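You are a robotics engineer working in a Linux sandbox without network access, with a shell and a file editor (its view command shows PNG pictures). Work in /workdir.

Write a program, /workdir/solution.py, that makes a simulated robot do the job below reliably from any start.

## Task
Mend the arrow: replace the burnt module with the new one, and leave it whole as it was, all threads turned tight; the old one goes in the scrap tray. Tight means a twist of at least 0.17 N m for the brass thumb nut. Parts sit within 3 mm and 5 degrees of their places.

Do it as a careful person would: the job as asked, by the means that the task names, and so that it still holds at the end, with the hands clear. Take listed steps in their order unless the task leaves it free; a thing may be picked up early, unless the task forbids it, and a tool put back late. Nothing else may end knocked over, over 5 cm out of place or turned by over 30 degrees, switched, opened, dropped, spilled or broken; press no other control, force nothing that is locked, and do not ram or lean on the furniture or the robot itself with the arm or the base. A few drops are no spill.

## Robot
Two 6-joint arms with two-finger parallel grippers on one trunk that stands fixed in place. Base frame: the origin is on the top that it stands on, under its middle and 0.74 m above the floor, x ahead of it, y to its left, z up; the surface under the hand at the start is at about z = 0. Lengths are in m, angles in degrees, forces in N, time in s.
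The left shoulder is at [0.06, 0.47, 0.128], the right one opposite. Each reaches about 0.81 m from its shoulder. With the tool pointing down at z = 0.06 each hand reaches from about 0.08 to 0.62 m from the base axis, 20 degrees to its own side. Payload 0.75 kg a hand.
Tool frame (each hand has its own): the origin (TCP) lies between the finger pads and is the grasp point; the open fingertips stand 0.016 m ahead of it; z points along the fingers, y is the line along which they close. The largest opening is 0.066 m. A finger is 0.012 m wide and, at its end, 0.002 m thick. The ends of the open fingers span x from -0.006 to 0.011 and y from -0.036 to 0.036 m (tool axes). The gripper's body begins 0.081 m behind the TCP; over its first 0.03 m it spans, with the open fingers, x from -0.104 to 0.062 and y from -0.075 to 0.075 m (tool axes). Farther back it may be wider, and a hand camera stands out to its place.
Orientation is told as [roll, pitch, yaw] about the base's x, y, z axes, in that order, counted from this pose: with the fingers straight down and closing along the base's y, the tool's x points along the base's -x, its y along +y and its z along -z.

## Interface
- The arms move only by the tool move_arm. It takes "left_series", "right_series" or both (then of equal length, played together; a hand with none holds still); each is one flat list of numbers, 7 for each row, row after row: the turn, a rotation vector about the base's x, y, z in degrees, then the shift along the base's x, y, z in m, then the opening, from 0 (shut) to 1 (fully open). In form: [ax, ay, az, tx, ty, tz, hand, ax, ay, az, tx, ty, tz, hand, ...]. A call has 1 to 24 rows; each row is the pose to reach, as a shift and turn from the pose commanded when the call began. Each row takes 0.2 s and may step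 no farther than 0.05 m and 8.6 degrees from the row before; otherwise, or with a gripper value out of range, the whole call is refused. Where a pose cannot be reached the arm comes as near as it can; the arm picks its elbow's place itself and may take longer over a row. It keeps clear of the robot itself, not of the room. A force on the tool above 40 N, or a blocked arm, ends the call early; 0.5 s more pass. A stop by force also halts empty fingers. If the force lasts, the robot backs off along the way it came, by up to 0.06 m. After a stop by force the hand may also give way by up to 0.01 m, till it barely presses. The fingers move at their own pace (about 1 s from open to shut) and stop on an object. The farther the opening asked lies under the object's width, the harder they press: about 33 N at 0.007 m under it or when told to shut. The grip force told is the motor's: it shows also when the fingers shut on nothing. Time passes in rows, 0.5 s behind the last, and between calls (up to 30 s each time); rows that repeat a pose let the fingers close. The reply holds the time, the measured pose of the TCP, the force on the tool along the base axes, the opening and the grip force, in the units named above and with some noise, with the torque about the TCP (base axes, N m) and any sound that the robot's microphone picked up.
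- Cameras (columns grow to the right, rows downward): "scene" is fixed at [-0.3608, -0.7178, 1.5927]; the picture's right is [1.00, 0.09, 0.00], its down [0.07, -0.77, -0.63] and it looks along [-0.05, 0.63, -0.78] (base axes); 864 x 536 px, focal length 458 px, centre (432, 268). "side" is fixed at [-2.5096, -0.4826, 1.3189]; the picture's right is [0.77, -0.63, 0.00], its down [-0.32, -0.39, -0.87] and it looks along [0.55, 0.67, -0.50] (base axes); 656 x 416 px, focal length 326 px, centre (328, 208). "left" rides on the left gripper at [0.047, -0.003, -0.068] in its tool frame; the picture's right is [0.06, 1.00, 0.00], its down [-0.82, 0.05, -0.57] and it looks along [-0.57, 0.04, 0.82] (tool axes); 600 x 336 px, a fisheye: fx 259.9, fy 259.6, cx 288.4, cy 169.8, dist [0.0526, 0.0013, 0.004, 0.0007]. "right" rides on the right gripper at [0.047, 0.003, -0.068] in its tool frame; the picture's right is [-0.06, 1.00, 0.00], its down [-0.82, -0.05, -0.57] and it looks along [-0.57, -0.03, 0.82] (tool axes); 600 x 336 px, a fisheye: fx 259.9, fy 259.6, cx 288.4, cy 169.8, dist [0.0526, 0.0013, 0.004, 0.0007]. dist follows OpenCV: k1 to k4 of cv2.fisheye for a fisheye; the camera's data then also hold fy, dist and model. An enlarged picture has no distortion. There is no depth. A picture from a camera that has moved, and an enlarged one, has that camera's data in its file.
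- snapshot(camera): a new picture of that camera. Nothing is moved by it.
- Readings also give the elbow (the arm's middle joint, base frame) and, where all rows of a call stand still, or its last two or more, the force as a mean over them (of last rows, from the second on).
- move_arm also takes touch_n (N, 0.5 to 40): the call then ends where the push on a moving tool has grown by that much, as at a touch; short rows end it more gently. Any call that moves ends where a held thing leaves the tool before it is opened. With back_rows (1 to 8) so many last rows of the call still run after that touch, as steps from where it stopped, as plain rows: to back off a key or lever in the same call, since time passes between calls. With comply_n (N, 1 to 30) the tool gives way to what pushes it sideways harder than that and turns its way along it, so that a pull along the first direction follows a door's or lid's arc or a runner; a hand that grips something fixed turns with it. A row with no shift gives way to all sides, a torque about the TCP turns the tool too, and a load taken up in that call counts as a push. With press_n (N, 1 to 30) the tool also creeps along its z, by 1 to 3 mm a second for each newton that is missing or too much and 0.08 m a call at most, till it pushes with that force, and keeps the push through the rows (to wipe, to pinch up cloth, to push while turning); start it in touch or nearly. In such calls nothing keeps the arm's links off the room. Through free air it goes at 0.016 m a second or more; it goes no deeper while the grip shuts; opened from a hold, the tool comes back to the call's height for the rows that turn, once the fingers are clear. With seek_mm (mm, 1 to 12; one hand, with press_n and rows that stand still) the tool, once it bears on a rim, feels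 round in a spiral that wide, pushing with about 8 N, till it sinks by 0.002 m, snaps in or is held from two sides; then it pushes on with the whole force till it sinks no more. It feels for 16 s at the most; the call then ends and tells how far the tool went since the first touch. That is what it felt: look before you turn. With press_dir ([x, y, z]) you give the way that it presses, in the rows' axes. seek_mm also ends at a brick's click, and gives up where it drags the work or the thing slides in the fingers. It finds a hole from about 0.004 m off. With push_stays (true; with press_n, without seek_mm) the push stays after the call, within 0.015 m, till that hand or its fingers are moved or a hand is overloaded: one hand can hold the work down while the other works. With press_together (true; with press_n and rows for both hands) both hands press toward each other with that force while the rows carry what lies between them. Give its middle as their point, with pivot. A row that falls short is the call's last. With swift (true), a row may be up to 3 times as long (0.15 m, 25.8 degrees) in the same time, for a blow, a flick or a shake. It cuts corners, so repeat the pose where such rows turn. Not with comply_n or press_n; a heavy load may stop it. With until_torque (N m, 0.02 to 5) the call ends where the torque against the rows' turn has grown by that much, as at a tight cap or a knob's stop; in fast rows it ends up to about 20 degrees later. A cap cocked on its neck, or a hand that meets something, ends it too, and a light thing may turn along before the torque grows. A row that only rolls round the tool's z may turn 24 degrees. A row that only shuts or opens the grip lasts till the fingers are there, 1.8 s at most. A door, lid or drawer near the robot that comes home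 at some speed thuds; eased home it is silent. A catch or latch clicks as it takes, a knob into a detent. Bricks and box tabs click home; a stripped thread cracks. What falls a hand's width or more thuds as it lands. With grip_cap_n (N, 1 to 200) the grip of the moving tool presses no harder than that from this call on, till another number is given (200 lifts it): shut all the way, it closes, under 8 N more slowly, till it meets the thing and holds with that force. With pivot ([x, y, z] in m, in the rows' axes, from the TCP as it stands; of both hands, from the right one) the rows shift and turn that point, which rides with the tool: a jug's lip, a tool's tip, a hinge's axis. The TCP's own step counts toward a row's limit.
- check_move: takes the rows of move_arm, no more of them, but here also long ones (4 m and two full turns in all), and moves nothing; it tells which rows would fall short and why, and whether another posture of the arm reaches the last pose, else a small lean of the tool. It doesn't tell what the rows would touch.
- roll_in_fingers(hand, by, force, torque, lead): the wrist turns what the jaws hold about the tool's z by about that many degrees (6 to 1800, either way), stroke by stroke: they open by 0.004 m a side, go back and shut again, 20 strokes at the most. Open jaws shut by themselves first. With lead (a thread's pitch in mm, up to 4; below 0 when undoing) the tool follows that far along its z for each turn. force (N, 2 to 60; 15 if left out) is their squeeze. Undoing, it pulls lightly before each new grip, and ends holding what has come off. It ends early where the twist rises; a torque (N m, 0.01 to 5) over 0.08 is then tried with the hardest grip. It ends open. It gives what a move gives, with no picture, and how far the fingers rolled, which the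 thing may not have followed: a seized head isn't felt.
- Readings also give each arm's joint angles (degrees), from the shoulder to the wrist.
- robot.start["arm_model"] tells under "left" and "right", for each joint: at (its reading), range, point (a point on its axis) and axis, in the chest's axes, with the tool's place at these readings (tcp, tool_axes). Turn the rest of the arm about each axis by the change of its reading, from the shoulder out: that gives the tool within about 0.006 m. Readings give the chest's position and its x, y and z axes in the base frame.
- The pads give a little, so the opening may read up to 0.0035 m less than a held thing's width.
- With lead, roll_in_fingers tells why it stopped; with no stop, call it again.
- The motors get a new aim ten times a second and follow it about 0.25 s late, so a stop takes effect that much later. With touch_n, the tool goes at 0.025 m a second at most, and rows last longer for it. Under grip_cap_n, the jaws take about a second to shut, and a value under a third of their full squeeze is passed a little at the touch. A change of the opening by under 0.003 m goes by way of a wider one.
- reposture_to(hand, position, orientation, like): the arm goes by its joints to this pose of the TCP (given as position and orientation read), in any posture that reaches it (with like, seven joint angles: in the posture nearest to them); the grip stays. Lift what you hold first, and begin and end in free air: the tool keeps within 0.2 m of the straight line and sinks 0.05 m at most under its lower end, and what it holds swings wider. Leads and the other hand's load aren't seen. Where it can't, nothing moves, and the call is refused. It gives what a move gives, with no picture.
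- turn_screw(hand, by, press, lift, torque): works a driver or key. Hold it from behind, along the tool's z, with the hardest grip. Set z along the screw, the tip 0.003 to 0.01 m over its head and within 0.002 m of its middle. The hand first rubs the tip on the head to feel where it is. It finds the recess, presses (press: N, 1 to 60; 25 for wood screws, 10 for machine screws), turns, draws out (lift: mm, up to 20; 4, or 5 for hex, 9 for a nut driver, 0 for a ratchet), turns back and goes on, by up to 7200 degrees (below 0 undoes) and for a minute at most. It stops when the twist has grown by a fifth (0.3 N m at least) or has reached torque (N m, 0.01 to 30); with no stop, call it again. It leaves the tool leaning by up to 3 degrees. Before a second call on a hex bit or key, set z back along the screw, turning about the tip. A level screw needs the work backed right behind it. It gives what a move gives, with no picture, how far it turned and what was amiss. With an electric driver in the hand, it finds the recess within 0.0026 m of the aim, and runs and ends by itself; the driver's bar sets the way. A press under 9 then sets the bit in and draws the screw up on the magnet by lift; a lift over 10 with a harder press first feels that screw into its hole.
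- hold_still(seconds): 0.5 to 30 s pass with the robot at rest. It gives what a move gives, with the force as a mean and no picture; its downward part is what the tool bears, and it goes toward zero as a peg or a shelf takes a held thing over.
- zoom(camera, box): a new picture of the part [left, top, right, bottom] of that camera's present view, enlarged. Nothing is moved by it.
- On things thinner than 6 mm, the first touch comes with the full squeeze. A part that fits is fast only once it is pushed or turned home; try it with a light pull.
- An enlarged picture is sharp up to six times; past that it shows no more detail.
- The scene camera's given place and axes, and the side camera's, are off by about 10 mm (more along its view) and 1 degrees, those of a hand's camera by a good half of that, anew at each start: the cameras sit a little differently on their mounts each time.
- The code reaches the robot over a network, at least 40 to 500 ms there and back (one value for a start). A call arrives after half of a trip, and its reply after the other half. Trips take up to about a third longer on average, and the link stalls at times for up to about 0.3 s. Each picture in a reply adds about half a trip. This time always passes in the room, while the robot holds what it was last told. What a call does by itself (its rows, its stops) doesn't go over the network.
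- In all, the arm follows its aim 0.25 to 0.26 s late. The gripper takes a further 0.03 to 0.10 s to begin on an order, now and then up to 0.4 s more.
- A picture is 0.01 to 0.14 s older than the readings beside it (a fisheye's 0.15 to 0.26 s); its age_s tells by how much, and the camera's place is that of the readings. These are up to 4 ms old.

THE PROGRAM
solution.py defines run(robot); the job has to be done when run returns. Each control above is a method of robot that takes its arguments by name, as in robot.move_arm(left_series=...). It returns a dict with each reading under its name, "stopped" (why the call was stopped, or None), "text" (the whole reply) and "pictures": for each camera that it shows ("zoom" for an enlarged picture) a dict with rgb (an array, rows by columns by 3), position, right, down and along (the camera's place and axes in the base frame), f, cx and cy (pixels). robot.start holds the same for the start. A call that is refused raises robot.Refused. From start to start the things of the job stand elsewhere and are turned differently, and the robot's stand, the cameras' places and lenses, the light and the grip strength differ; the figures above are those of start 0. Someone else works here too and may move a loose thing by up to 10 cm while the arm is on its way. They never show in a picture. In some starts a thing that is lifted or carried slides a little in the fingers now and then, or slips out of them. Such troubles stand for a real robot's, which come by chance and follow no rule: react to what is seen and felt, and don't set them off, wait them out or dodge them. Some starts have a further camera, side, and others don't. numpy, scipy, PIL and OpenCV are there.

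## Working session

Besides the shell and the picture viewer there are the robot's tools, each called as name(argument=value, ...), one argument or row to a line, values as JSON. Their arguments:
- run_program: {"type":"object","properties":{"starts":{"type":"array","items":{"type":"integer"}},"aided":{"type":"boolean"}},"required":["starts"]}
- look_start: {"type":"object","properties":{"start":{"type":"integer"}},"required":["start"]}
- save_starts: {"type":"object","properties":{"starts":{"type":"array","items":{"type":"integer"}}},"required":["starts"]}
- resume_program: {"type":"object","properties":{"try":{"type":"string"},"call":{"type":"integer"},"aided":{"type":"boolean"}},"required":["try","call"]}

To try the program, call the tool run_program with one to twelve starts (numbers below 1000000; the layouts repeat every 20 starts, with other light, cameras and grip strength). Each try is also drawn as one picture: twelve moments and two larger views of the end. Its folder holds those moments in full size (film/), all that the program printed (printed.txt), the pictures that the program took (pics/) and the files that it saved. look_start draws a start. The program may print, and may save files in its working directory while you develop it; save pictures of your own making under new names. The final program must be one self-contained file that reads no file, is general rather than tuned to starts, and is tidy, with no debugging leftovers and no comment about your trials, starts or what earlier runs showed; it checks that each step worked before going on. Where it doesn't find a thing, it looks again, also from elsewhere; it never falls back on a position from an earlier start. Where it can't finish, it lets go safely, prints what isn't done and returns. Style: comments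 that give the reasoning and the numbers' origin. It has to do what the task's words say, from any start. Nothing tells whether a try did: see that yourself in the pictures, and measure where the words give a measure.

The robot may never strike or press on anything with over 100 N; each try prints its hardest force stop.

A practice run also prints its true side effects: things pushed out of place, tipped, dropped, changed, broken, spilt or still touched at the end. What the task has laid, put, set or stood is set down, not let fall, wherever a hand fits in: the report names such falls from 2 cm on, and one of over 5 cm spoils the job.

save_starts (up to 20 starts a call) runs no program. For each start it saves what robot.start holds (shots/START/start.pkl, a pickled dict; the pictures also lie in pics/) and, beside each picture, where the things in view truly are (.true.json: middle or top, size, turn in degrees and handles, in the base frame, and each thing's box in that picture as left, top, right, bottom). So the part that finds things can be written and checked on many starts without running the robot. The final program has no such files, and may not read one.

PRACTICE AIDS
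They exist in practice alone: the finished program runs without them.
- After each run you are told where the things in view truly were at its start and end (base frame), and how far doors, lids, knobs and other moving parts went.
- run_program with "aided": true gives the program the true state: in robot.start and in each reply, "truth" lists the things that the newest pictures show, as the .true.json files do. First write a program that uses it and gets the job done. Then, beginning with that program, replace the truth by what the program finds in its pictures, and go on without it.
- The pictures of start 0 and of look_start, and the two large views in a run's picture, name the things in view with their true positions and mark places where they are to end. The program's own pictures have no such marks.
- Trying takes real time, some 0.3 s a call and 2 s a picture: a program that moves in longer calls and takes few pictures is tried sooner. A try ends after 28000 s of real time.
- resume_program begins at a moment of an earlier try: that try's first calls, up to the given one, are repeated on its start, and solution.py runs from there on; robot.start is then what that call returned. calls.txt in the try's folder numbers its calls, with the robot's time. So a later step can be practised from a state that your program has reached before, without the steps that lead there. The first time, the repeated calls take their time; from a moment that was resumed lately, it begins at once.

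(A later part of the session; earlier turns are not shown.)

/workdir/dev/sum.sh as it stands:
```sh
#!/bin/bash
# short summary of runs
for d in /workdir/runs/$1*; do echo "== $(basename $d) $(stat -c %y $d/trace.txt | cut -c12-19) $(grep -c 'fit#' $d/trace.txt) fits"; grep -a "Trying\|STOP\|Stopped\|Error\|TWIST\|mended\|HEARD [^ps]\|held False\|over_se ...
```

run_program(
  starts=[511,512,513,514,515,516,517,518,520,521,526,529],
  aided=false,
)

```text
start 511: the program ran to its end; ended at 919 s after 492 calls; force stops 0; side effects: none; picture: runs/046_start511/film.png
truly, at the start (base frame, m): arrow sign board middle [0.313, 0.122, 0.024], turned -88.0 degrees; grey hood middle [0.315, 0.047, 0.026], turned -88.0 degrees; new module middle [0.39, -0.087, 0.01], turned -34.0 degrees; brass thumb nut middle [0.29, 0.046, 0.047], turned -88.0 degrees; scrap tray top [0.221, -0.164, 0.004], turned 69.0 degrees; scrap tray middle [0.221, -0.164, 0.012], turned 69.0 degrees; arrow sign leaflet middle [0.547, 0.015, 0.133], turned -87.0 degrees; blue neon vee middle [0.295, -0.315, 0.008], turned -86.0 degrees; long blue neon stroke middle [0.195, -0.315, 0.008], turned -93.0 degrees; orange neon curl middle [0.392, -0.34, 0.008], turned -98.0 degrees; yellow neon reel middle [0.545, 0.405, 0.018], turned -138.0 degrees
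truly, at the end (base frame, m): arrow sign board middle [0.309, 0.124, 0.024], turned -90.0 degrees; grey hood middle [0.309, 0.049, 0.026], turned -90.0 degrees; new module middle [0.323, 0.049, 0.022], turned -90.0 degrees; brass thumb nut middle [0.283, 0.049, 0.047], turned 139.0 degrees; burnt module middle [0.227, -0.166, 0.014], turned 32.0 degrees; scrap tray top [0.221, -0.164, 0.004], turned 69.0 degrees; marked clear plate middle [0.27, -0.53, 0.005], turned -90.0 degrees; blue neon vee middle [0.295, -0.315, 0.008], turned -86.0 degrees; long blue neon stroke middle [0.195, -0.315, 0.008], turned -93.0 degrees; orange neon curl middle [0.392, -0.34, 0.008], turned -98.0 degrees; cocktail sign leaflet middle [0.569, -0.53, 0.133], turned -90.0 degrees; gel glue bottle middle [0.385, -0.725, 0.061], turned -90.0 degrees; orange neon arc middle [0.225, 0.714, 0.008], turned -180.0 degrees; scrap tray middle [0.221, -0.164, 0.012], turned 69.0 degrees; yellow neon reel middle [0.545, 0.405, 0.018], turned -138.0 degrees
The arrow is mended.

start 512: the program ran to its end; ended at 915 s after 474 calls; force stops 0; side effects: none; picture: runs/046_start512/film.png
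truly, at the start (base frame, m): arrow sign board middle [0.192, 0.084, 0.024], turned -54.0 degrees; grey hood middle [0.236, 0.023, 0.026], turned -54.0 degrees; new module middle [0.297, -0.16, 0.01], turned -135.0 degrees; brass thumb nut middle [0.216, 0.008, 0.047], turned -54.0 degrees; scrap tray top [0.395, -0.065, 0.004], turned -90.0 degrees; scrap tray middle [0.395, -0.065, 0.012], turned -90.0 degrees; blue neon vee middle [0.345, -0.265, 0.008], turned -86.0 degrees; long blue neon stroke middle [0.245, -0.265, 0.008], turned -93.0 degrees; orange neon curl middle [0.442, -0.29, 0.008], turned -98.0 degrees; arrow sign leaflet middle [0.573, 0.088, 0.133], turned -87.0 degrees; marked clear plate middle [0.32, -0.48, 0.005], turned -90.0 degrees
truly, at the end (base frame, m): arrow sign board middle [0.186, 0.087, 0.024], turned -57.0 degrees; grey hood middle [0.227, 0.024, 0.026], turned -57.0 degrees; new module middle [0.24, 0.033, 0.022], turned -56.0 degrees; brass thumb nut middle [0.206, 0.011, 0.047], turned 55.0 degrees; burnt module middle [0.396, -0.068, 0.014], turned -93.0 degrees; scrap tray top [0.395, -0.065, 0.004], turned -90.0 degrees; marked clear plate middle [0.32, -0.48, 0.005], turned -90.0 degrees; long blue neon stroke middle [0.245, -0.265, 0.008], turned -93.0 degrees; blue neon vee middle [0.345, -0.265, 0.008], turned -86.0 degrees; orange neon curl middle [0.442, -0.29, 0.008], turned -98.0 degrees; cocktail sign leaflet middle [0.619, -0.48, 0.133], turned -90.0 degrees; orange neon arc middle [0.275, 0.765, 0.008], turned -180.0 degrees; yellow neon reel middle [0.595, 0.455, 0.018], turned -138.0 degrees
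Trying again: the hood was moved.
The arrow is mended.

start 513: the program ran to its end; ended at 838 s after 428 calls; force stops 0; side effects: none; picture: runs/046_start513/film.png
truly, at the start (base frame, m): arrow sign board middle [0.178, 0.097, 0.024], turned -83.0 degrees; grey hood middle [0.187, 0.022, 0.026], turned -83.0 degrees; new module middle [0.212, -0.09, 0.01], turned -100.0 degrees; brass thumb nut middle [0.162, 0.019, 0.047], turned -83.0 degrees; scrap tray top [0.369, -0.019, 0.004], turned -95.0 degrees; scrap tray middle [0.369, -0.019, 0.012], turned -95.0 degrees; arrow sign leaflet middle [0.543, 0.035, 0.133], turned -93.0 degrees; blue neon vee middle [0.295, -0.315, 0.008], turned -86.0 degrees; orange neon curl middle [0.392, -0.34, 0.008], turned -98.0 degrees; long blue neon stroke middle [0.195, -0.315, 0.008], turned -93.0 degrees; yellow neon reel middle [0.545, 0.405, 0.018], turned -138.0 degrees
truly, at the end (base frame, m): arrow sign board middle [0.171, 0.102, 0.024], turned -85.0 degrees; grey hood middle [0.178, 0.028, 0.026], turned -85.0 degrees; new module middle [0.192, 0.029, 0.022], turned -85.0 degrees; brass thumb nut middle [0.153, 0.026, 0.047], turned -164.0 degrees; burnt module middle [0.369, -0.018, 0.014], turned 76.0 degrees; scrap tray top [0.369, -0.019, 0.004], turned -95.0 degrees; marked clear plate middle [0.27, -0.53, 0.005], turned -90.0 degrees; blue neon vee middle [0.295, -0.315, 0.008], turned -86.0 degrees; long blue neon stroke middle [0.195, -0.315, 0.008], turned -93.0 degrees; orange neon curl middle [0.392, -0.34, 0.008], turned -98.0 degrees; orange neon arc middle [0.225, 0.714, 0.008], turned -180.0 degrees; cocktail sign leaflet middle [0.569, -0.53, 0.133], turned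 -90.0 degrees; yellow neon reel middle [0.545, 0.405, 0.018], turned -138.0 degrees; white neon leg middle [0.273, 0.83, 0.008], turned -93.0 degrees
The arrow is mended.

start 514: the program ran to its end; ended at 895 s after 471 calls; force stops 0; side effects: none; picture: runs/046_start514/film.png
truly, at the start (base frame, m): arrow sign board middle [0.333, 0.153, 0.024], turned -86.0 degrees; grey hood middle [0.338, 0.078, 0.026], turned -86.0 degrees; new module middle [0.23, -0.021, 0.01], turned -80.0 degrees; brass thumb nut middle [0.313, 0.076, 0.047], turned -86.0 degrees; scrap tray top [0.301, -0.122, 0.004], turned 118.0 degrees; scrap tray middle [0.301, -0.122, 0.012], turned 118.0 degrees; arrow sign leaflet middle [0.538, 0.044, 0.133], turned -86.0 degrees; yellow neon reel middle [0.545, 0.405, 0.018], turned -138.0 degrees; blue neon vee middle [0.294, -0.315, 0.008], turned -86.0 degrees; orange neon curl middle [0.391, -0.34, 0.008], turned -98.0 degrees; long blue neon stroke middle [0.195, -0.315, 0.008], turned -93.0 degrees
truly, at the end (base frame, m): arrow sign board middle [0.333, 0.156, 0.024], turned -90.0 degrees; grey hood middle [0.334, 0.081, 0.026], turned -90.0 degrees; new module middle [0.349, 0.081, 0.022], turned -90.0 degrees; brass thumb nut middle [0.309, 0.081, 0.047], turned -160.0 degrees; burnt module middle [0.302, -0.122, 0.014], turned -6.0 degrees; scrap tray top [0.301, -0.122, 0.004], turned 118.0 degrees; marked clear plate middle [0.27, -0.53, 0.005], turned -90.0 degrees; blue neon vee middle [0.294, -0.315, 0.008], turned -86.0 degrees; long blue neon stroke middle [0.195, -0.315, 0.008], turned -93.0 degrees; orange neon curl middle [0.391, -0.34, 0.008], turned -98.0 degrees; gel glue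 bottle middle [0.385, -0.725, 0.061], turned -90.0 degrees; cocktail sign leaflet middle [0.569, -0.53, 0.133], turned -90.0 degrees; orange neon arc middle [0.225, 0.714, 0.008], turned 180.0 degrees; yellow neon reel middle [0.545, 0.405, 0.018], turned -138.0 degrees; scrap tray middle [0.301, -0.122, 0.012], turned 118.0 degrees
Trying again: the new module stands on the socket's rim.
Trying again: the new module stands on the socket's rim.
The arrow is mended.

start 515: the program ran to its end; ended at 1062 s after 547 calls; force stops 0; side effects: none; picture: runs/046_start515/film.png
truly, at the start (base frame, m): arrow sign board middle [0.153, 0.023, 0.024], turned -92.0 degrees; grey hood middle [0.151, -0.052, 0.026], turned -92.0 degrees; new module middle [0.369, 0.169, 0.01], turned -3.0 degrees; brass thumb nut middle [0.126, -0.052, 0.047], turned -92.0 degrees; scrap tray top [0.345, -0.115, 0.004], turned -90.0 degrees; scrap tray middle [0.345, -0.115, 0.012], turned -90.0 degrees; blue neon vee middle [0.295, -0.315, 0.008], turned -86.0 degrees; arrow sign leaflet middle [0.539, -0.041, 0.133], turned -89.0 degrees; long blue neon stroke middle [0.195, -0.315, 0.008], turned -93.0 degrees; orange neon curl middle [0.392, -0.34, 0.008], turned -98.0 degrees; yellow neon reel middle [0.545, 0.405, 0.018], turned -138.0 degrees; marked clear plate middle [0.27, -0.53, 0.005], turned -90.0 degrees
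truly, at the end (base frame, m): arrow sign board middle [0.147, 0.025, 0.024], turned -93.0 degrees; grey hood middle [0.143, -0.05, 0.026], turned -93.0 degrees; brass thumb nut middle [0.118, -0.049, 0.047], turned 154.0 degrees; burnt module middle [0.347, -0.113, 0.014], turned -62.0 degrees; scrap tray top [0.345, -0.115, 0.004], turned -90.0 degrees; marked clear plate middle [0.27, -0.53, 0.005], turned -90.0 degrees; blue neon vee middle [0.295, -0.315, 0.008], turned -86.0 degrees; long blue neon stroke middle [0.195, -0.315, 0.008], turned -93.0 degrees; orange neon curl middle [0.392, -0.34, 0.008], turned -98.0 degrees; orange neon arc middle [0.225, 0.714, 0.008], turned -180.0 degrees; cocktail sign leaflet middle [0.569, -0.53, 0.133], turned -90.0 degrees; gel glue bottle middle [0.385, -0.725, 0.061], turned -90.0 degrees; yellow neon reel middle [0.545, 0.405, 0.018], turned -138.0 degrees; scrap tray middle [0.345, -0.115, 0.012], turned -90.0 degrees
The arrow is mended.

start 516: the program ran to its end; ended at 999 s after 459 calls; force stops 0; side effects: none; picture: runs/046_start516/film.png
truly, at the start (base frame, m): arrow sign board middle [0.227, 0.157, 0.024], turned -63.0 degrees; grey hood middle [0.261, 0.09, 0.026], turned -63.0 degrees; new module middle [0.163, -0.119, 0.01], turned 80.0 degrees; brass thumb nut middle [0.239, 0.079, 0.047], turned -63.0 degrees; scrap tray top [0.276, -0.152, 0.004], turned 82.0 degrees; scrap tray middle [0.276, -0.152, 0.012], turned 82.0 degrees; arrow sign leaflet middle [0.571, -0.008, 0.133], turned -90.0 degrees; blue neon vee middle [0.295, -0.315, 0.008], turned -86.0 degrees; orange neon curl middle [0.392, -0.34, 0.008], turned -98.0 degrees; yellow neon reel middle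 [0.545, 0.405, 0.018], turned -138.0 degrees; long blue neon stroke middle [0.195, -0.315, 0.008], turned -93.0 degrees
truly, at the end (base frame, m): arrow sign board middle [0.226, 0.154, 0.024], turned -66.0 degrees; grey hood middle [0.256, 0.086, 0.026], turned -66.0 degrees; brass thumb nut middle [0.234, 0.076, 0.047], turned 100.0 degrees; burnt module middle [0.279, -0.158, 0.014], turned 37.0 degrees; scrap tray top [0.276, -0.152, 0.004], turned 82.0 degrees; marked clear plate middle [0.27, -0.53, 0.005], turned -90.0 degrees; blue neon vee middle [0.295, -0.315, 0.008], turned -86.0 degrees; long blue neon stroke middle [0.195, -0.315, 0.008], turned -93.0 degrees; orange neon curl middle [0.392, -0.34, 0.008], turned -98.0 degrees; orange neon arc middle [0.225, 0.714, 0.008], turned -180.0 degrees; gel glue bottle middle [0.385, -0.725, 0.061], turned -90.0 degrees; cocktail sign leaflet middle [0.569, -0.53, 0.133], turned -90.0 degrees; yellow neon reel middle [0.545, 0.405, 0.018], turned -138.0 degrees; scrap tray middle [0.276, -0.152, 0.012], turned 82.0 degrees
Trying again: the new module was moved.
Trying again: the thumb nut stands on the stud's end.
The arrow is mended.

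start 517: the program ran to its end; ended at 881 s after 454 calls; force stops 0; side effects: none; picture: runs/046_start517/film.png
truly, at the start (base frame, m): arrow sign board middle [0.382, 0.149, 0.024], turned -61.0 degrees; grey hood middle [0.418, 0.083, 0.026], turned -61.0 degrees; new module middle [0.162, 0.103, 0.01], turned 90.0 degrees; brass thumb nut middle [0.396, 0.071, 0.047], turned -61.0 degrees; scrap tray top [0.278, -0.088, 0.004], turned 125.0 degrees; scrap tray middle [0.278, -0.088, 0.012], turned 125.0 degrees; blue neon vee middle [0.345, -0.265, 0.008], turned -86.0 degrees; long blue neon stroke middle [0.245, -0.265, 0.008], turned -93.0 degrees; orange neon curl middle [0.442, -0.29, 0.008], turned -98.0 degrees; arrow sign leaflet middle [0.62, 0.114, 0.133], turned -91.0 degrees; yellow neon reel middle [0.595, 0.455, 0.018], turned -138.0 degrees
truly, at the end (base frame, m): arrow sign board middle [0.375, 0.153, 0.024], turned -64.0 degrees; grey hood middle [0.409, 0.087, 0.026], turned -64.0 degrees; brass thumb nut middle [0.386, 0.075, 0.047], turned -138.0 degrees; burnt module middle [0.272, -0.086, 0.014], turned -41.0 degrees; scrap tray top [0.278, -0.088, 0.004], turned 125.0 degrees; marked clear plate middle [0.32, -0.48, 0.005], turned -90.0 degrees; long blue neon stroke middle [0.245, -0.265, 0.008], turned -93.0 degrees; blue neon vee middle [0.345, -0.265, 0.008], turned -86.0 degrees; orange neon curl middle [0.442, -0.29, 0.008], turned -98.0 degrees; orange neon arc middle [0.275, 0.765, 0.008], turned -180.0 degrees; cocktail sign leaflet middle [0.619, -0.48, 0.133], turned -90.0 degrees; yellow neon reel middle [0.595, 0.455, 0.018], turned -138.0 degrees; scrap tray middle [0.278, -0.088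, 0.012], turned 125.0 degrees
Trying again: the thumb nut stands on the stud's end.
The arrow is mended.

start 518: the program ran to its end; ended at 860 s after 465 calls; force stops 0; side effects: none; picture: runs/046_start518/film.png
truly, at the start (base frame, m): arrow sign board middle [0.131, 0.207, 0.024], turned -89.0 degrees; grey hood middle [0.133, 0.132, 0.026], turned -89.0 degrees; new module middle [0.309, 0.011, 0.01], turned -135.0 degrees; brass thumb nut middle [0.108, 0.132, 0.047], turned -89.0 degrees; scrap tray top [0.347, 0.204, 0.004], turned 118.0 degrees; gel glue bottle middle [0.385, -0.625, 0.061], turned -90.0 degrees; cocktail sign leaflet middle [0.569, -0.43, 0.133], turned -90.0 degrees; marked clear plate middle [0.27, -0.43, 0.005], turned -90.0 degrees; orange neon curl middle [0.391, -0.24, 0.008], turned -98.0 degrees; blue neon vee middle [0.294, -0.215, 0.008], turned -86.0 degrees; scrap tray middle [0.347, 0.204, 0.012], turned 118.0 degrees; long blue neon stroke middle [0.195, -0.215, 0.008], turned -93.0 degrees; arrow sign leaflet middle [0.556, 0.103, 0.133], turned -94.0 degrees; yellow neon reel middle [0.545, 0.505, 0.018], turned -138.0 degrees
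truly, at the end (base frame, m): arrow sign board middle [0.127, 0.211, 0.024], turned -91.0 degrees; grey hood middle [0.125, 0.136, 0.026], turned -91.0 degrees; new module middle [0.14, 0.136, 0.022], turned -91.0 degrees; brass thumb nut middle [0.1, 0.136, 0.047], turned -149.0 degrees; burnt module middle [0.35, 0.198, 0.014], turned -71.0 degrees; scrap tray top [0.347, 0.204, 0.004], turned 118.0 degrees; marked clear plate middle [0.27, -0.43, 0.005], turned -90.0 degrees; gel glue bottle middle [0.385, -0.625, 0.061], turned -90.0 degrees; blue neon vee middle [0.294, -0.215, 0.008], turned -86.0 degrees; long blue neon stroke middle [0.195, -0.215, 0.008], turned -93.0 degrees; orange neon curl middle [0.391, -0.24, 0.008], turned -98.0 degrees; cocktail sign leaflet middle [0.569, -0.43, 0.133], turned -90.0 degrees; scrap tray middle [0.347, 0.204, 0.012], turned 118.0 degrees; yellow neon reel middle [0.545, 0.505, 0.018], turned -138.0 degrees; orange neon arc middle [0.225, 0.814, 0.008], turned 180.0 degrees
Trying again: the thumb nut stands on the stud's end.
The arrow is mended.

start 520: the program ran to its end; ended at 186 s after 73 calls; force stops 0; side effects: none; picture: runs/046_start520/film.png
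truly, at the start (base frame, m): arrow sign board middle [0.179, 0.191, 0.024], turned -132.0 degrees; grey hood middle [0.129, 0.135, 0.026], turned -132.0 degrees; new module middle [0.17, -0.061, 0.01], turned 155.0 degrees; brass thumb nut middle [0.11, 0.152, 0.047], turned -132.0 degrees; scrap tray top [0.339, -0.049, 0.004], turned 135.0 degrees; cocktail sign leaflet middle [0.569, -0.53, 0.133], turned -90.0 degrees; orange neon curl middle [0.391, -0.34, 0.008], turned -98.0 degrees; marked clear plate middle [0.27, -0.53, 0.005], turned -90.0 degrees; blue neon vee middle [0.294, -0.315, 0.008], turned -86.0 degrees; gel glue bottle middle [0.385, -0.725, 0.061], turned -90.0 degrees; long blue neon stroke middle [0.195, -0.315, 0.008], turned -93.0 degrees; yellow neon reel middle [0.545, 0.405, 0.018], turned -138.0 degrees; arrow sign leaflet middle [0.557, 0.044, 0.133], turned -93.0 degrees
truly, at the end (base frame, m): arrow sign board middle [0.179, 0.191, 0.024], turned -132.0 degrees; grey hood middle [0.129, 0.135, 0.026], turned -132.0 degrees; new module middle [0.17, -0.061, 0.01], turned 155.0 degrees; brass thumb nut middle [0.11, 0.152, 0.047], turned -132.0 degrees; scrap tray top [0.339, -0.049, 0.004], turned 135.0 degrees; marked clear plate middle [0.27, -0.53, 0.005], turned -90.0 degrees; blue neon vee middle [0.294, -0.315, 0.008], turned -86.0 degrees; long blue neon stroke middle [0.195, -0.315, 0.008], turned -93.0 degrees; orange neon curl middle [0.391, -0.34, 0.008], turned -98.0 degrees; gel glue bottle middle [0.385, -0.725, 0.061], turned -90.0 degrees; cocktail sign leaflet middle [0.569, -0.53, 0.133], turned -90.0 degrees; orange neon arc middle [0.225, 0.714, 0.008], turned 180.0 degrees; yellow neon reel middle [0.545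, 0.405, 0.018], turned -138.0 degrees; white neon leg middle [0.273, 0.83, 0.008], turned -93.0 degrees; orange neon reel middle [0.575, 0.69, 0.018], turned -138.0 degrees
Trying again: the left camera does not show the sign clearly.
Trying again: the left camera does not show the sign clearly.
Trying again: the left camera does not show the sign clearly.
Stopped: the left camera does not show the sign clearly. Not done: finding the things; taking off the thumb nut; taking off the hood; putting the burnt module in the scrap tray; fitting the new module; putting the hood back; tightening the thumb nut; clearing the hands.

start 521: the program ran to its end; ended at 918 s after 501 calls; force stops 0; side effects: none; picture: runs/046_start521/film.png
truly, at the start (base frame, m): arrow sign board middle [0.234, 0.134, 0.024], turned -128.0 degrees; grey hood middle [0.188, 0.075, 0.026], turned -128.0 degrees; new module middle [0.175, -0.145, 0.01], turned -141.0 degrees; brass thumb nut middle [0.168, 0.09, 0.047], turned -128.0 degrees; scrap tray top [0.345, -0.115, 0.004], turned -90.0 degrees; scrap tray middle [0.345, -0.115, 0.012], turned -90.0 degrees; arrow sign leaflet middle [0.517, 0.038, 0.133], turned -89.0 degrees; blue neon vee middle [0.294, -0.315, 0.008], turned -86.0 degrees; orange neon curl middle [0.391, -0.34, 0.008], turned -98.0 degrees; long blue neon stroke middle [0.195, -0.315, 0.008], turned -93.0 degrees; yellow neon reel middle [0.545, 0.405, 0.018], turned -138.0 degrees
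truly, at the end (base frame, m): arrow sign board middle [0.233, 0.134, 0.024], turned -127.0 degrees; grey hood middle [0.187, 0.073, 0.026], turned -127.0 degrees; brass thumb nut middle [0.168, 0.089, 0.047], turned 98.0 degrees; burnt module middle [0.346, -0.115, 0.014], turned -107.0 degrees; scrap tray top [0.345, -0.115, 0.004], turned -90.0 degrees; marked clear plate middle [0.27, -0.53, 0.005], turned -90.0 degrees; blue neon vee middle [0.294, -0.315, 0.008], turned -86.0 degrees; long blue neon stroke middle [0.195, -0.315, 0.008], turned -93.0 degrees; orange neon curl middle [0.391, -0.34, 0.008], turned -98.0 degrees; orange neon arc middle [0.225, 0.714, 0.008], turned 180.0 degrees; cocktail sign leaflet middle [0.569, -0.53, 0.133], turned -90.0 degrees; yellow neon reel middle [0.545, 0.405, 0.018], turned -138.0 degrees; scrap tray middle [0.345, -0.115, 0.012], turned -90.0 degrees; orange neon reel middle [0.575, 0.69, 0.018], turned -138.0 degrees
Trying again: the thumb nut slipped out of the fingers.
Trying again: the thumb nut stands on the stud's end.
The arrow is mended.

start 526: the program ran to its end; ended at 891 s after 492 calls; force stops 0; side effects: none; picture: runs/046_start526/film.png
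truly, at the start (base frame, m): arrow sign board middle [0.358, 0.123, 0.024], turned -82.0 degrees; grey hood middle [0.369, 0.048, 0.026], turned -82.0 degrees; new module middle [0.284, -0.113, 0.01], turned 69.0 degrees; brass thumb nut middle [0.344, 0.045, 0.047], turned -82.0 degrees; scrap tray top [0.395, -0.115, 0.004], turned -90.0 degrees; scrap tray middle [0.395, -0.115, 0.012], turned -90.0 degrees; blue neon vee middle [0.345, -0.315, 0.008], turned -86.0 degrees; long blue neon stroke middle [0.245, -0.315, 0.008], turned -93.0 degrees; arrow sign leaflet middle [0.59, 0.039, 0.133], turned -93.0 degrees; orange neon curl middle [0.442, -0.34, 0.008], turned -98.0 degrees; yellow neon reel middle [0.595, 0.405, 0.018], turned -138.0 degrees
truly, at the end (base frame, m): arrow sign board middle [0.349, 0.131, 0.024], turned -86.0 degrees; grey hood middle [0.354, 0.057, 0.026], turned -86.0 degrees; new module middle [0.369, 0.057, 0.022], turned -86.0 degrees; brass thumb nut middle [0.329, 0.054, 0.047], turned 103.0 degrees; burnt module middle [0.397, -0.115, 0.014], turned 56.0 degrees; scrap tray top [0.395, -0.115, 0.004], turned -90.0 degrees; marked clear plate middle [0.32, -0.53, 0.005], turned -90.0 degrees; long blue neon stroke middle [0.245, -0.315, 0.008], turned -93.0 degrees; blue neon vee middle [0.345, -0.315, 0.008], turned -86.0 degrees; orange neon curl middle [0.442, -0.34, 0.008], turned -98.0 degrees; orange neon arc middle [0.275, 0.715, 0.008], turned -180.0 degrees; cocktail sign leaflet middle [0.619, -0.53, 0.133], turned -90.0 degrees; yellow neon reel middle [0.595, 0.405, 0.018], turned -138.0 degrees; scrap tray middle [0.395, -0.115, 0.012], turned -90.0 degrees
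The arrow is mended.

start 529: the program ran to its end; ended at 1014 s after 494 calls; force stops 0; side effects: none; picture: runs/046_start529/film.png
truly, at the start (base frame, m): arrow sign board middle [0.188, 0.09, 0.024], turned -84.0 degrees; grey hood middle [0.196, 0.015, 0.026], turned -84.0 degrees; new module middle [0.286, -0.115, 0.01], turned -53.0 degrees; brass thumb nut middle [0.171, 0.012, 0.047], turned -84.0 degrees; scrap tray top [0.395, -0.065, 0.004], turned -90.0 degrees; blue neon vee middle [0.344, -0.265, 0.008], turned -86.0 degrees; orange neon curl middle [0.441, -0.29, 0.008], turned -98.0 degrees; scrap tray middle [0.395, -0.065, 0.012], turned -90.0 degrees; long blue neon stroke middle [0.245, -0.265, 0.008], turned -93.0 degrees; arrow sign leaflet middle [0.557, 0.114, 0.133], turned -88.0 degrees; marked clear plate middle [0.32, -0.48, 0.005], turned -90.0 degrees; cocktail sign leaflet middle [0.619, -0.48, 0.133], turned -90.0 degrees
truly, at the end (base frame, m): arrow sign board middle [0.185, 0.087, 0.024], turned -85.0 degrees; grey hood middle [0.192, 0.013, 0.026], turned -85.0 degrees; new module middle [0.207, 0.014, 0.022], turned -84.0 degrees; brass thumb nut middle [0.167, 0.01, 0.047], turned 126.0 degrees; burnt module middle [0.394, -0.064, 0.014], turned 97.0 degrees; scrap tray top [0.395, -0.065, 0.004], turned -90.0 degrees; marked clear plate middle [0.32, -0.48, 0.005], turned -90.0 degrees; long blue neon stroke middle [0.245, -0.265, 0.008], turned -93.0 degrees; blue neon vee middle [0.344, -0.265, 0.008], turned -86.0 degrees; gel glue bottle middle [0.435, -0.675, 0.061], turned -90.0 degrees; orange neon curl middle [0.441, -0.29, 0.008], turned -98.0 degrees; cocktail sign leaflet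 middle [0.619, -0.48, 0.133], turned -90.0 degrees; orange neon arc middle [0.275, 0.764, 0.008], turned 180.0 degrees; yellow neon reel middle [0.595, 0.455, 0.018], turned -138.0 degrees
The arrow is mended.
```

```bash
cd /workdir/dev; ./sum.sh 046; cut -c1-200 ../runs/046_start520/trace.txt | head -120
```

```text
== 046_start511 00:14:24 149 fits
[51]0 [176]1 [198]2 [238]3 [298]4 [328]5 
   [487] TWIST 0.34 <9s>
[491]6 [492]7 
   [492] The arrow is mended.
== 046_start512 00:13:08 134 fits
[56]0 [176]1 [207]2 [252]3 [296]4 
   [301] Trying again: the hood was moved.
[331]5 
   [469] TWIST 0.36 <6s>
[473]6 [474]7 
   [474] The arrow is mended.
== 046_start513 00:12:15 144 fits
[51]0 [164]1 [185]2 [230]3 [262]4 [293]5 
   [423] TWIST 0.33 <6s>
[427]6 [428]7 
   [428] The arrow is mended.
== 046_start514 00:13:26 172 fits
[52]0 [184]1 [206]2 [249]3 
   [280] Trying again: the new module stands on the socket's rim.
   [293] Trying again: the new module stands on the socket's rim.
[332]4 [362]5 
   [453]   STOP stopped in row 10 (left hand): the torque grew by the amount asked; the commanded pose is now the measured one
   [466] TWIST 0.36 <7s>
[470]6 [471]7 
   [471] The arrow is mended.
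== 046_start515 00:18:06 154 fits
[56]0 [215]1 [236]2 [301]3 [357]4 [395]5 
   [542] TWIST 0.46 <11s>
[546]6 [547]7 
   [547] The arrow is mended.
== 046_start516 00:14:01 140 fits
[52]0 [175]1 [196]2 [234]3 
   [242] Trying again: the new module was moved.
[292]4 [328]5 
   [354] Trying again: the thumb nut stands on the stud's end.
   [440]   STOP stopped in row 11 (left hand): the torque grew by the amount asked; the commanded pose is now the measured one
   [454] TWIST 0.40 <6s>
[458]6 [459]7 
   [459] The arrow is mended.
== 046_start517 00:13:46 143 fits
[55]0 [175]1 [194]2 [234]3 [263]4 [291]5 
   [317] Trying again: the thumb nut stands on the stud's end.
   [449] TWIST 0.39 <8s>
[453]6 [454]7 
   [454] The arrow is mended.
== 046_start518 00:12:07 145 fits
[46]0 [173]1 [191]2 [235]3 [266]4 [314]5 
   [352] Trying again: the thumb nut stands on the stud's end.
   [460] TWIST 0.41 <5s>
[464]6 [465]7 
   [465] The arrow is mended.
== 046_start520 23:53:23 21 fits
   [18] Trying again: the left camera does not show the sign clearly.
   [36] Trying again: the left camera does not show the sign clearly.
   [54] Trying again: the left camera does not show the sign clearly.
   [73] Stopped: the left camera does not show the sign clearly. Not done: finding the things; taking off the thumb nut; taking off the hood; putting the burnt module in the
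== 046_start521 00:13:50 159 fits
[53]0 [189]1 [209]2 [260]3 [298]4 [330]5 
   [341]   STOP stopped in row 9 (left hand): the held thing left the tool; the commanded pose is now the measured one
   [341] Trying again: the thumb nut slipped out of the fingers.
   [377] Trying again: the thumb nut stands on the stud's end.
   [496] TWIST 0.33 <5s>
[500]6 [501]7 
   [501] The arrow is mended.
== 046_start526 00:12:32 129 fits
[51]0 [174]1 [201]2 [243]3 [281]4 [317]5 
   [487] TWIST 0.40 <8s>
[491]6 [492]7 
   [492] The arrow is mended.
== 046_start529 00:15:41 167 fits
[54]0 [177]1 [196]2 [240]3 [291]4 [337]5 
   [489] TWIST 0.37 <8s>
[493]6 [494]7 
   [494] The arrow is mended.
[0] ===== survey
[1] travel right (260.0,-446.5,220.0,y0.0,t0.0) miss [ 0.2 -0.9  1.7  0.1 -0.7 -0.1] q [  6. -30. 120.   0.  90.   6.] sag [ 0.28 -0.32  0.88 -0.01 -1.06 -0.21] 
[2] travel left (270.0,230.0,200.0,y-0.1,t0.0) miss [-0.8  1.2 -1.4  0.3  0.4 -0.1] q [ 49.  -7. 104.   0.  84.  48.] sag [ 0.07 -0.77  0.52 -0.07 -1.22  0.3 ] 
[4] mount [ 39.74 -13.85 -66.97] 
[5] travel left (270.0,360.0,200.0,y90.0,t0.0) miss [-0.1  0.2  3.9 -0.3 -0.8 -0.2] q [ 28. -24. 118.  -0.  85. 117.] sag [ 0.02 -0.09  0.73  0.03 -1.26  0.43] 
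[7] travel left (270.0,230.0,200.0,y90.0,t0.0) miss [-1.1 -0.6 -7.2  0.7  0.7  0. ] q [ 49.  -7. 104.   0.  83. 139.] sag [-0.16 -0.85  0.15 -0.03 -0.91  0.26] 
[8]   fit#2 sign 0.97/182 (175.2,183.7,1.8,y-131.7,t1.0) d=[ 3.23 -4.34  1.8  -0.96  0.06  4.34] s=1.4 
[8]   fit#3 sign 0.43/74 (255.1,188.8,-0.3,y-39.5,t5.6) d=[-30.92 -13.24  -0.3   -2.01   5.18  -7.39] s=4.1 
[8] FOUND sign (175.2,183.7,1.8,y-131.7,t1.0) back 0.360 <4s>
[10] travel left (153.0,195.0,159.6,y-41.3,t10.0) miss [ 0.07  1.66  5.88 -0.84 -0.49  0.53] q [ 71. -19. 122.  -0.  66.  30.] sag [-0.25  0.34  0.15  0.3  -1.16 -0.46] 
[11]   fit#4 sign 0.98/168 (173.6,187.1,0.3,y-131.0,t0.6) d=[-1.59  3.3   0.28 -0.29  0.54  0.69] s=0.5 
[11] calib [ 0.02  0.05  0.03 -0.59  0.02 -0.15] [-0.  0.  0. -0. -0. -0.] board (176.8,188.5,-0.0,y-131.3,t0.0) 
[13] travel left (127.3,132.1,110.0,y138.7,t0.0) miss [ 0.09  1.48 -6.58  0.7   0.52  0.17] q [  78.    2.  112.    1.   67. -143.] sag [ 0.03 -0.39 -0.31 -0.1  -0.76 -0.18] 
[14]   fit#5 sign 0.97/239 (176.0,189.8,-1.6,y-131.3,t1.0) d=[-0.74  1.33 -1.56 -0.87  0.48 -0.03] s=0.2 
[14] calib [ 0.02 -0.05  0.07 -1.27  0.72 -0.31] [ 0.  0. -0. -0. -0.  0.] board (179.1,193.9,-0.0,y-131.7,t0.0) 
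[15] travel left (136.9,189.0,125.6,y-132.6,t15.0) miss [-0.73 -1.32  5.35 -0.63 -0.48 -0.47] q [ 75. -19. 130.   1.  53. -57.] sag [-0.36  0.26  0.1   0.24 -1.08 -0.22] 
[16]   fit#6 sign 1.00/42 (179.7,193.8,0.1,y-131.7,t0.1) d=[ 0.61 -0.09  0.05 -0.01 -0.12 -0.02] s=1.4 
[17] travel left (134.2,169.3,118.2,y-41.3,t10.0) miss [ 0.02  1.54 -3.94  0.94  0.15  0.24] q [ 76. -11. 125.   1.  56.  35.] sag [-0.37 -0.35  0.01  0.38 -1.33 -0.54] 
[18]   fit#8 sign 0.92/263 (179.8,193.9,-0.2,y-131.7,t0.2) d=[ 0.71  0.03 -0.22  0.1  -0.14 -0.01] s=0.3 
[18] calib [ 0.   -0.07  0.07 -1.23  0.7  -0.1 ] [ 0.  0.  0. -0.  0.  0.] board (179.1,193.9,-0.0,y-131.5,t0.0) 
[18] Trying again: the left camera does not show the sign clearly.
[18] RECOVER None 
[19] travel left (270.0,230.0,200.0,y-40.9,t0.0) miss [ 3.39 -0.38 -2.06 -0.14  0.29  0.12] q [ 48.  -7. 103.   2.  83.   7.] sag [ 0.24 -0.93  0.23  0.07 -1.06 -0.01] 
[21] mount [ 39.76 -13.96 -66.92] 
[23] travel left (270.0,360.0,200.0,y90.0,t0.0) miss [-1.49 -0.23  4.8  -0.49 -0.74 -0.6 ] q [ 28. -24. 118.   1.  84. 117.] sag [ 0.1  -0.01  0.42 -0.03 -1.29  0.46] 
[25] travel left (270.0,230.0,200.0,y90.0,t0.0) miss [-1.71 -2.5  -5.01  0.62  0.52  0.24] q [ 49.  -7. 104.   1.  83. 140.] sag [-0.43 -0.79  0.3  -0.03 -1.2  -0.31] 
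[26]   fit#10 sign 0.95/188 (177.9,193.1,1.3,y-131.6,t0.2) d=[-0.13  1.08  1.26 -0.05 -0.23 -3.63] s=1.2 
[26] FOUND sign (177.9,193.1,1.3,y-131.6,t0.2) back 0.360 <5s>
[28] travel left (155.2,204.3,158.8,y-41.3,t10.0) miss [ 2.57  1.44  4.73 -0.86 -0.47  0.37] q [ 70. -20. 124.   1.  65.  29.] sag [ 0.08  0.16  0.31  0.02 -1.19 -0.2 ] 
[29]   fit#12 sign 0.98/167 (179.4,193.9,0.2,y-131.4,t0.6) d=[ 1.53  0.85  0.25  0.61 -0.18  0.27] s=0.5 
[29] calib [-0.    0.06  0.1  -0.82  0.03 -0.16] [ 0.  0.  0. -0. -0. -0.] board (178.5,189.7,0.0,y-131.3,t0.0) 
[31] travel left (128.9,133.3,110.0,y138.7,t0.0) miss [-0.47  1.86 -6.12  0.7   0.17  0.03] q [  78.    2.  112.    1.   67. -143.] sag [ 0.08 -0.41 -0.26 -0.02 -0.77 -0.22] 
[32]   fit#13 sign 0.98/252 (177.2,190.7,-1.5,y-131.4,t0.7) d=[-1.25  1.03 -1.5  -0.65  0.36 -0.07] s=0.2 
[32] calib [ 0.01 -0.17  0.24 -1.31  0.59 -0.62] [ 0. -0.  0. -0. -0.  0.] board (179.5,194.1,-0.0,y-132.0,t0.0) 
[33] travel left (137.1,189.4,125.6,y-132.9,t15.0) miss [-0.64 -0.94  5.51 -0.7  -0.37 -0.79] q [ 75. -19. 130.   1.  53. -57.] sag [-0.09  0.34  0.08 -0.01 -1.09  0.42] 
[34]   fit#14 sign 1.00/42 (180.0,194.1,-0.2,y-132.0,t0.1) d=[ 0.49 -0.   -0.15 -0.01 -0.13  0.04] s=1.5 
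[35] travel left (134.3,169.8,118.2,y-41.6,t10.0) miss [ 0.07  1.47 -4.78  1.01  0.12  0.15] q [ 76. -10. 125.   1.  56.  35.] sag [-0.11 -0.39 -0.06  0.17 -1.23  0.17] 
[36]   fit#16 sign 0.95/270 (179.9,194.3,0.0,y-132.1,t0.3) d=[ 0.36  0.2   0.01  0.23 -0.23 -0.04] s=0.2 
[36] calib [-0.   -0.28  0.33 -1.17  0.52 -0.5 ] [ 0. -0.  0.  0.  0. -0.] board (179.0,194.2,-0.0,y-131.8,t0.0) 
[36] Trying again: the left camera does not show the sign clearly.
[36] RECOVER None 
[37] travel left (270.0,230.0,200.0,y-41.3,t0.0) miss [ 1.04 -1.07 -0.51 -0.13  0.1   0.4 ] q [ 49.  -7. 103.   1.  83.   8.] sag [ 0.   -0.66  0.13  0.01 -1.13 -0.1 ] 
[39] mount [ 39.76 -13.98 -66.92] 
[41] travel left (270.0,360.0,200.0,y90.0,t0.0) miss [ 0.33 -0.77  4.34 -0.39 -0.85 -0.29] q [ 28. -23. 117.   1.  84. 118.] sag [-0.16 -0.08  0.5   0.06 -1.14  0.02] 
[43] travel left (270.0,230.0,200.0,y90.0,t0.0) miss [-0.29  1.24 -5.79  0.49  0.9  -0.25] q [ 48.  -7. 104.   2.  83. 139.] sag [ 0.16 -0.64 -0.02 -0.3  -1.03  0.64] 
[44]   fit#18 sign 0.95/187 (176.9,193.8,0.9,y-132.2,t0.3) d=[ 2.94 -4.19  0.88 -0.06 -0.34  3.8 ] s=1.3 
[44] FOUND sign (176.9,193.8,0.9,y-132.2,t0.3) back 0.360 <4s>
[46] travel left (154.2,205.2,158.4,y-41.8,t10.0) miss [ 0.27 -0.94  5.64 -0.8  -0.52  0.6 ] q [ 71. -20. 123.   1.  65.  30.] sag [-0.12  0.05  0.39  0.13 -1.2  -0.35] 
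[47]   fit#20 sign 0.97/173 (179.3,194.4,-0.1,y-131.7,t0.5) d=[ 2.43  0.61 -0.11  0.39 -0.23  0.49] s=0.5 
[47] calib [ 0.    0.04  0.07 -0.88  0.16 -0.19] [-0.  0.  0.  0.  0.  0.] board (178.7,190.6,0.0,y-131.3,t0.0) 
[49] travel left (129.2,134.3,110.0,y138.7,t0.0) miss [ 0.06  2.41 -6.02  0.63  0.42  0.1 ] q [  78.    2.  112.    1.   66. -143.] sag [ 0.13 -0.43 -0.27 -0.18 -0.77 -0.08] 
[50]   fit#21 sign 0.98/254 (177.0,191.1,-1.4,y-131.4,t0.7) d=[-1.74  0.45 -1.36 -0.58  0.43 -0.09] s=0.2 
[50] calib [ 0.01 -0.28  0.33 -1.37  0.63 -0.75] [-0. -0.  0.  0. -0. -0.] board (179.5,194.8,0.0,y-132.2,t0.0) 
[51] travel left (137.0,190.2,125.6,y-133.0,t15.0) miss [-1.1  -1.14  6.19 -0.81 -0.57 -0.47] q [ 75. -19. 130.   1.  53. -57.] sag [-0.36  0.45  0.08  0.24 -1.07 -0.27] 
[52]   fit#22 sign 1.00/41 (180.3,194.6,0.1,y-132.1,t0.2) d=[ 0.8  -0.15  0.08 -0.02 -0.19  0.03] s=1.5 
[53] travel left (134.2,170.5,118.2,y-41.7,t10.0) miss [-0.12  2.7  -4.84  1.12  0.3  -0.48] q [ 76. -11. 125.   2.  56.  34.] sag [-0.18 -0.15 -0.2   0.09 -1.36  0.46] 
[54]   fit#24 sign 0.95/267 (180.3,194.7,0.1,y-132.2,t0.4) d=[ 0.76 -0.09  0.08  0.21 -0.28 -0.08] s=0.3 
[54] calib [-0.   -0.41  0.45 -1.21  0.55 -0.41] [ 0. -0.  0. -0.  0. -0.] board (178.9,195.0,-0.0,y-131.8,t0.0) 
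[54] Trying again: the left camera does not show the sign clearly.
[54] RECOVER None 
[55] travel left (270.0,230.0,200.0,y-41.9,t0.0) miss [ 2.45 -1.93 -2.86  0.01 -0.26  0.71] q [ 49.  -6. 103.   1.  82.   8.] sag [-0.2  -0.68 -0.18  0.29 -0.68 -0.29] 
[57] mount [ 39.78 -13.96 -66.92] 
[59] travel left (270.0,360.0,200.0,y90.0,t0.0) miss [-0.4  -0.42  6.33 -0.75 -0.65 -0.2 ] q [ 27. -23. 117.   2.  85. 118.] sag [-0.02  0.08  0.43 -0.09 -1.13  0.12] 
[61] travel left (270.0,230.0,200.0,y90.0,t0.0) miss [ 0.53  1.28 -4.84  0.63  0.58 -0.17] q [ 49.  -6. 104.   1.  83. 139.] sag [ 0.22 -0.47  0.09 -0.11 -1.1   0.53] 
[62]   fit#26 sign 0.94/185 (176.9,194.5,0.9,y-132.0,t0.4) d=[ 2.94 -3.47  0.94 -0.04 -0.43  3.95] s=1.3 
[62] FOUND sign (176.9,194.5,0.9,y-132.0,t0.4) back 0.360 <4s>
[64] travel left (154.2,205.8,158.4,y-41.7,t10.0) miss [-0.38 -1.18  4.37 -0.5  -0.39  0.44] q [ 71. -20. 123.   1.  65.  30.] sag [-0.19 -0.06  0.53  0.28 -1.34 -0.42] 
[65]   fit#28 sign 0.96/169 (179.1,195.0,-0.3,y-131.7,t0.6) d=[ 2.16  0.51 -0.33  0.49 -0.3   0.39] s=0.5 
[65] calib [-0.    0.02  0.06 -0.81  0.14 -0.16] [ 0. -0. -0. -0.  0.  0.] board (178.2,190.1,0.0,y-131.3,t0.0) 
[67] travel left (128.7,133.7,110.0,y138.7,t0.0) miss [ 1.15  2.72 -6.52  0.43  0.46  0.03] q [  78.    2.  112.    1.   66. -143.] sag [ 0.31 -0.45 -0.35 -0.12 -0.6   0.2 ] 
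[68]   fit#29 sign 0.97/236 (176.9,190.9,-1.5,y-131.3,t0.8) d=[-1.3   0.87 -1.48 -0.69  0.37 -0.02] s=0.2 
[68] calib [ 0.01 -0.26  0.26 -1.3   0.71 -0.67] [-0.  0. -0.  0. -0. -0.] board (179.3,194.7,0.0,y-132.0,t0.0) 
[69] travel left (136.9,190.0,125.6,y-132.9,t15.0) miss [-1.29 -0.92  5.74 -0.58 -0.45 -0.32] q [ 75. -19. 130.   1.  53. -56.] sag [-0.21  0.3   0.06  0.28 -1.07 -0.15] 
[70]   fit#30 sign 1.00/42 (179.9,194.3,0.0,y-132.0,t0.1) d=[ 0.59 -0.43  0.02 -0.02 -0.13 -0.02] s=1.5 
[71] travel left (134.1,170.4,118.2,y-41.6,t10.0) miss [ 0.57  1.62 -4.12  1.    0.2  -0.3 ] q [ 76. -11. 125.   1.  56.  34.] sag [-0.01 -0.38  0.    0.25 -1.36  0.36] 
[72]   fit#32 sign 0.92/262 (179.9,194.4,0.2,y-132.1,t0.3) d=[ 0.67 -0.32  0.18  0.12 -0.24 -0.05] s=0.3 
[72] calib [-0.   -0.33  0.33 -1.21  0.67 -0.23] [ 0. -0. -0. -0. -0.  0.] board (178.8,195.0,-0.0,y-131.6,t0.0) 
Traceback (most recent call last):
  File "solution.py", line 2071, in g
    try: f(job)
         ~^^^^^
  File "solution.py", line 1421, in survey
    self.persist(measure_arms, 4)
    ~~~~~~~~~~~~^^^^^^^^^^^^^^^^^
  File "solution.py", line 1200, in persist
    return action(attempt)
  File "solution.py", line 1410, in measure_arms
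    self.calibrate_arm(arm, sightings)
    ~~~~~~~~~~~~~~~~~~^^^^^^^^^^^^^^^^
  File "solution.py", line 1402, in calibrate_arm
    raise Trouble(f'the {arm.side} camera does not show the sign clearly')
<run_path>.Trouble: the left camera does not show the sign clearly
[72] RECOVER None 
[73] travel left (260.0,446.5,220.0,y0.0,t0.0) miss [ 2.46 -1.02 -0.32 -0.01 -0.5   0.15] q [  7. -30. 119.   1.  89.   7.] sag [-0.27 -0.38  0.05  0.3  -0.75 -0.04] 
[73] Stopped: the left camera does not show the sign clearly. Not done: finding the things; taking off the thumb nut; taking off the hood; putting the burnt module in the scrap tray; fitting the new m
```

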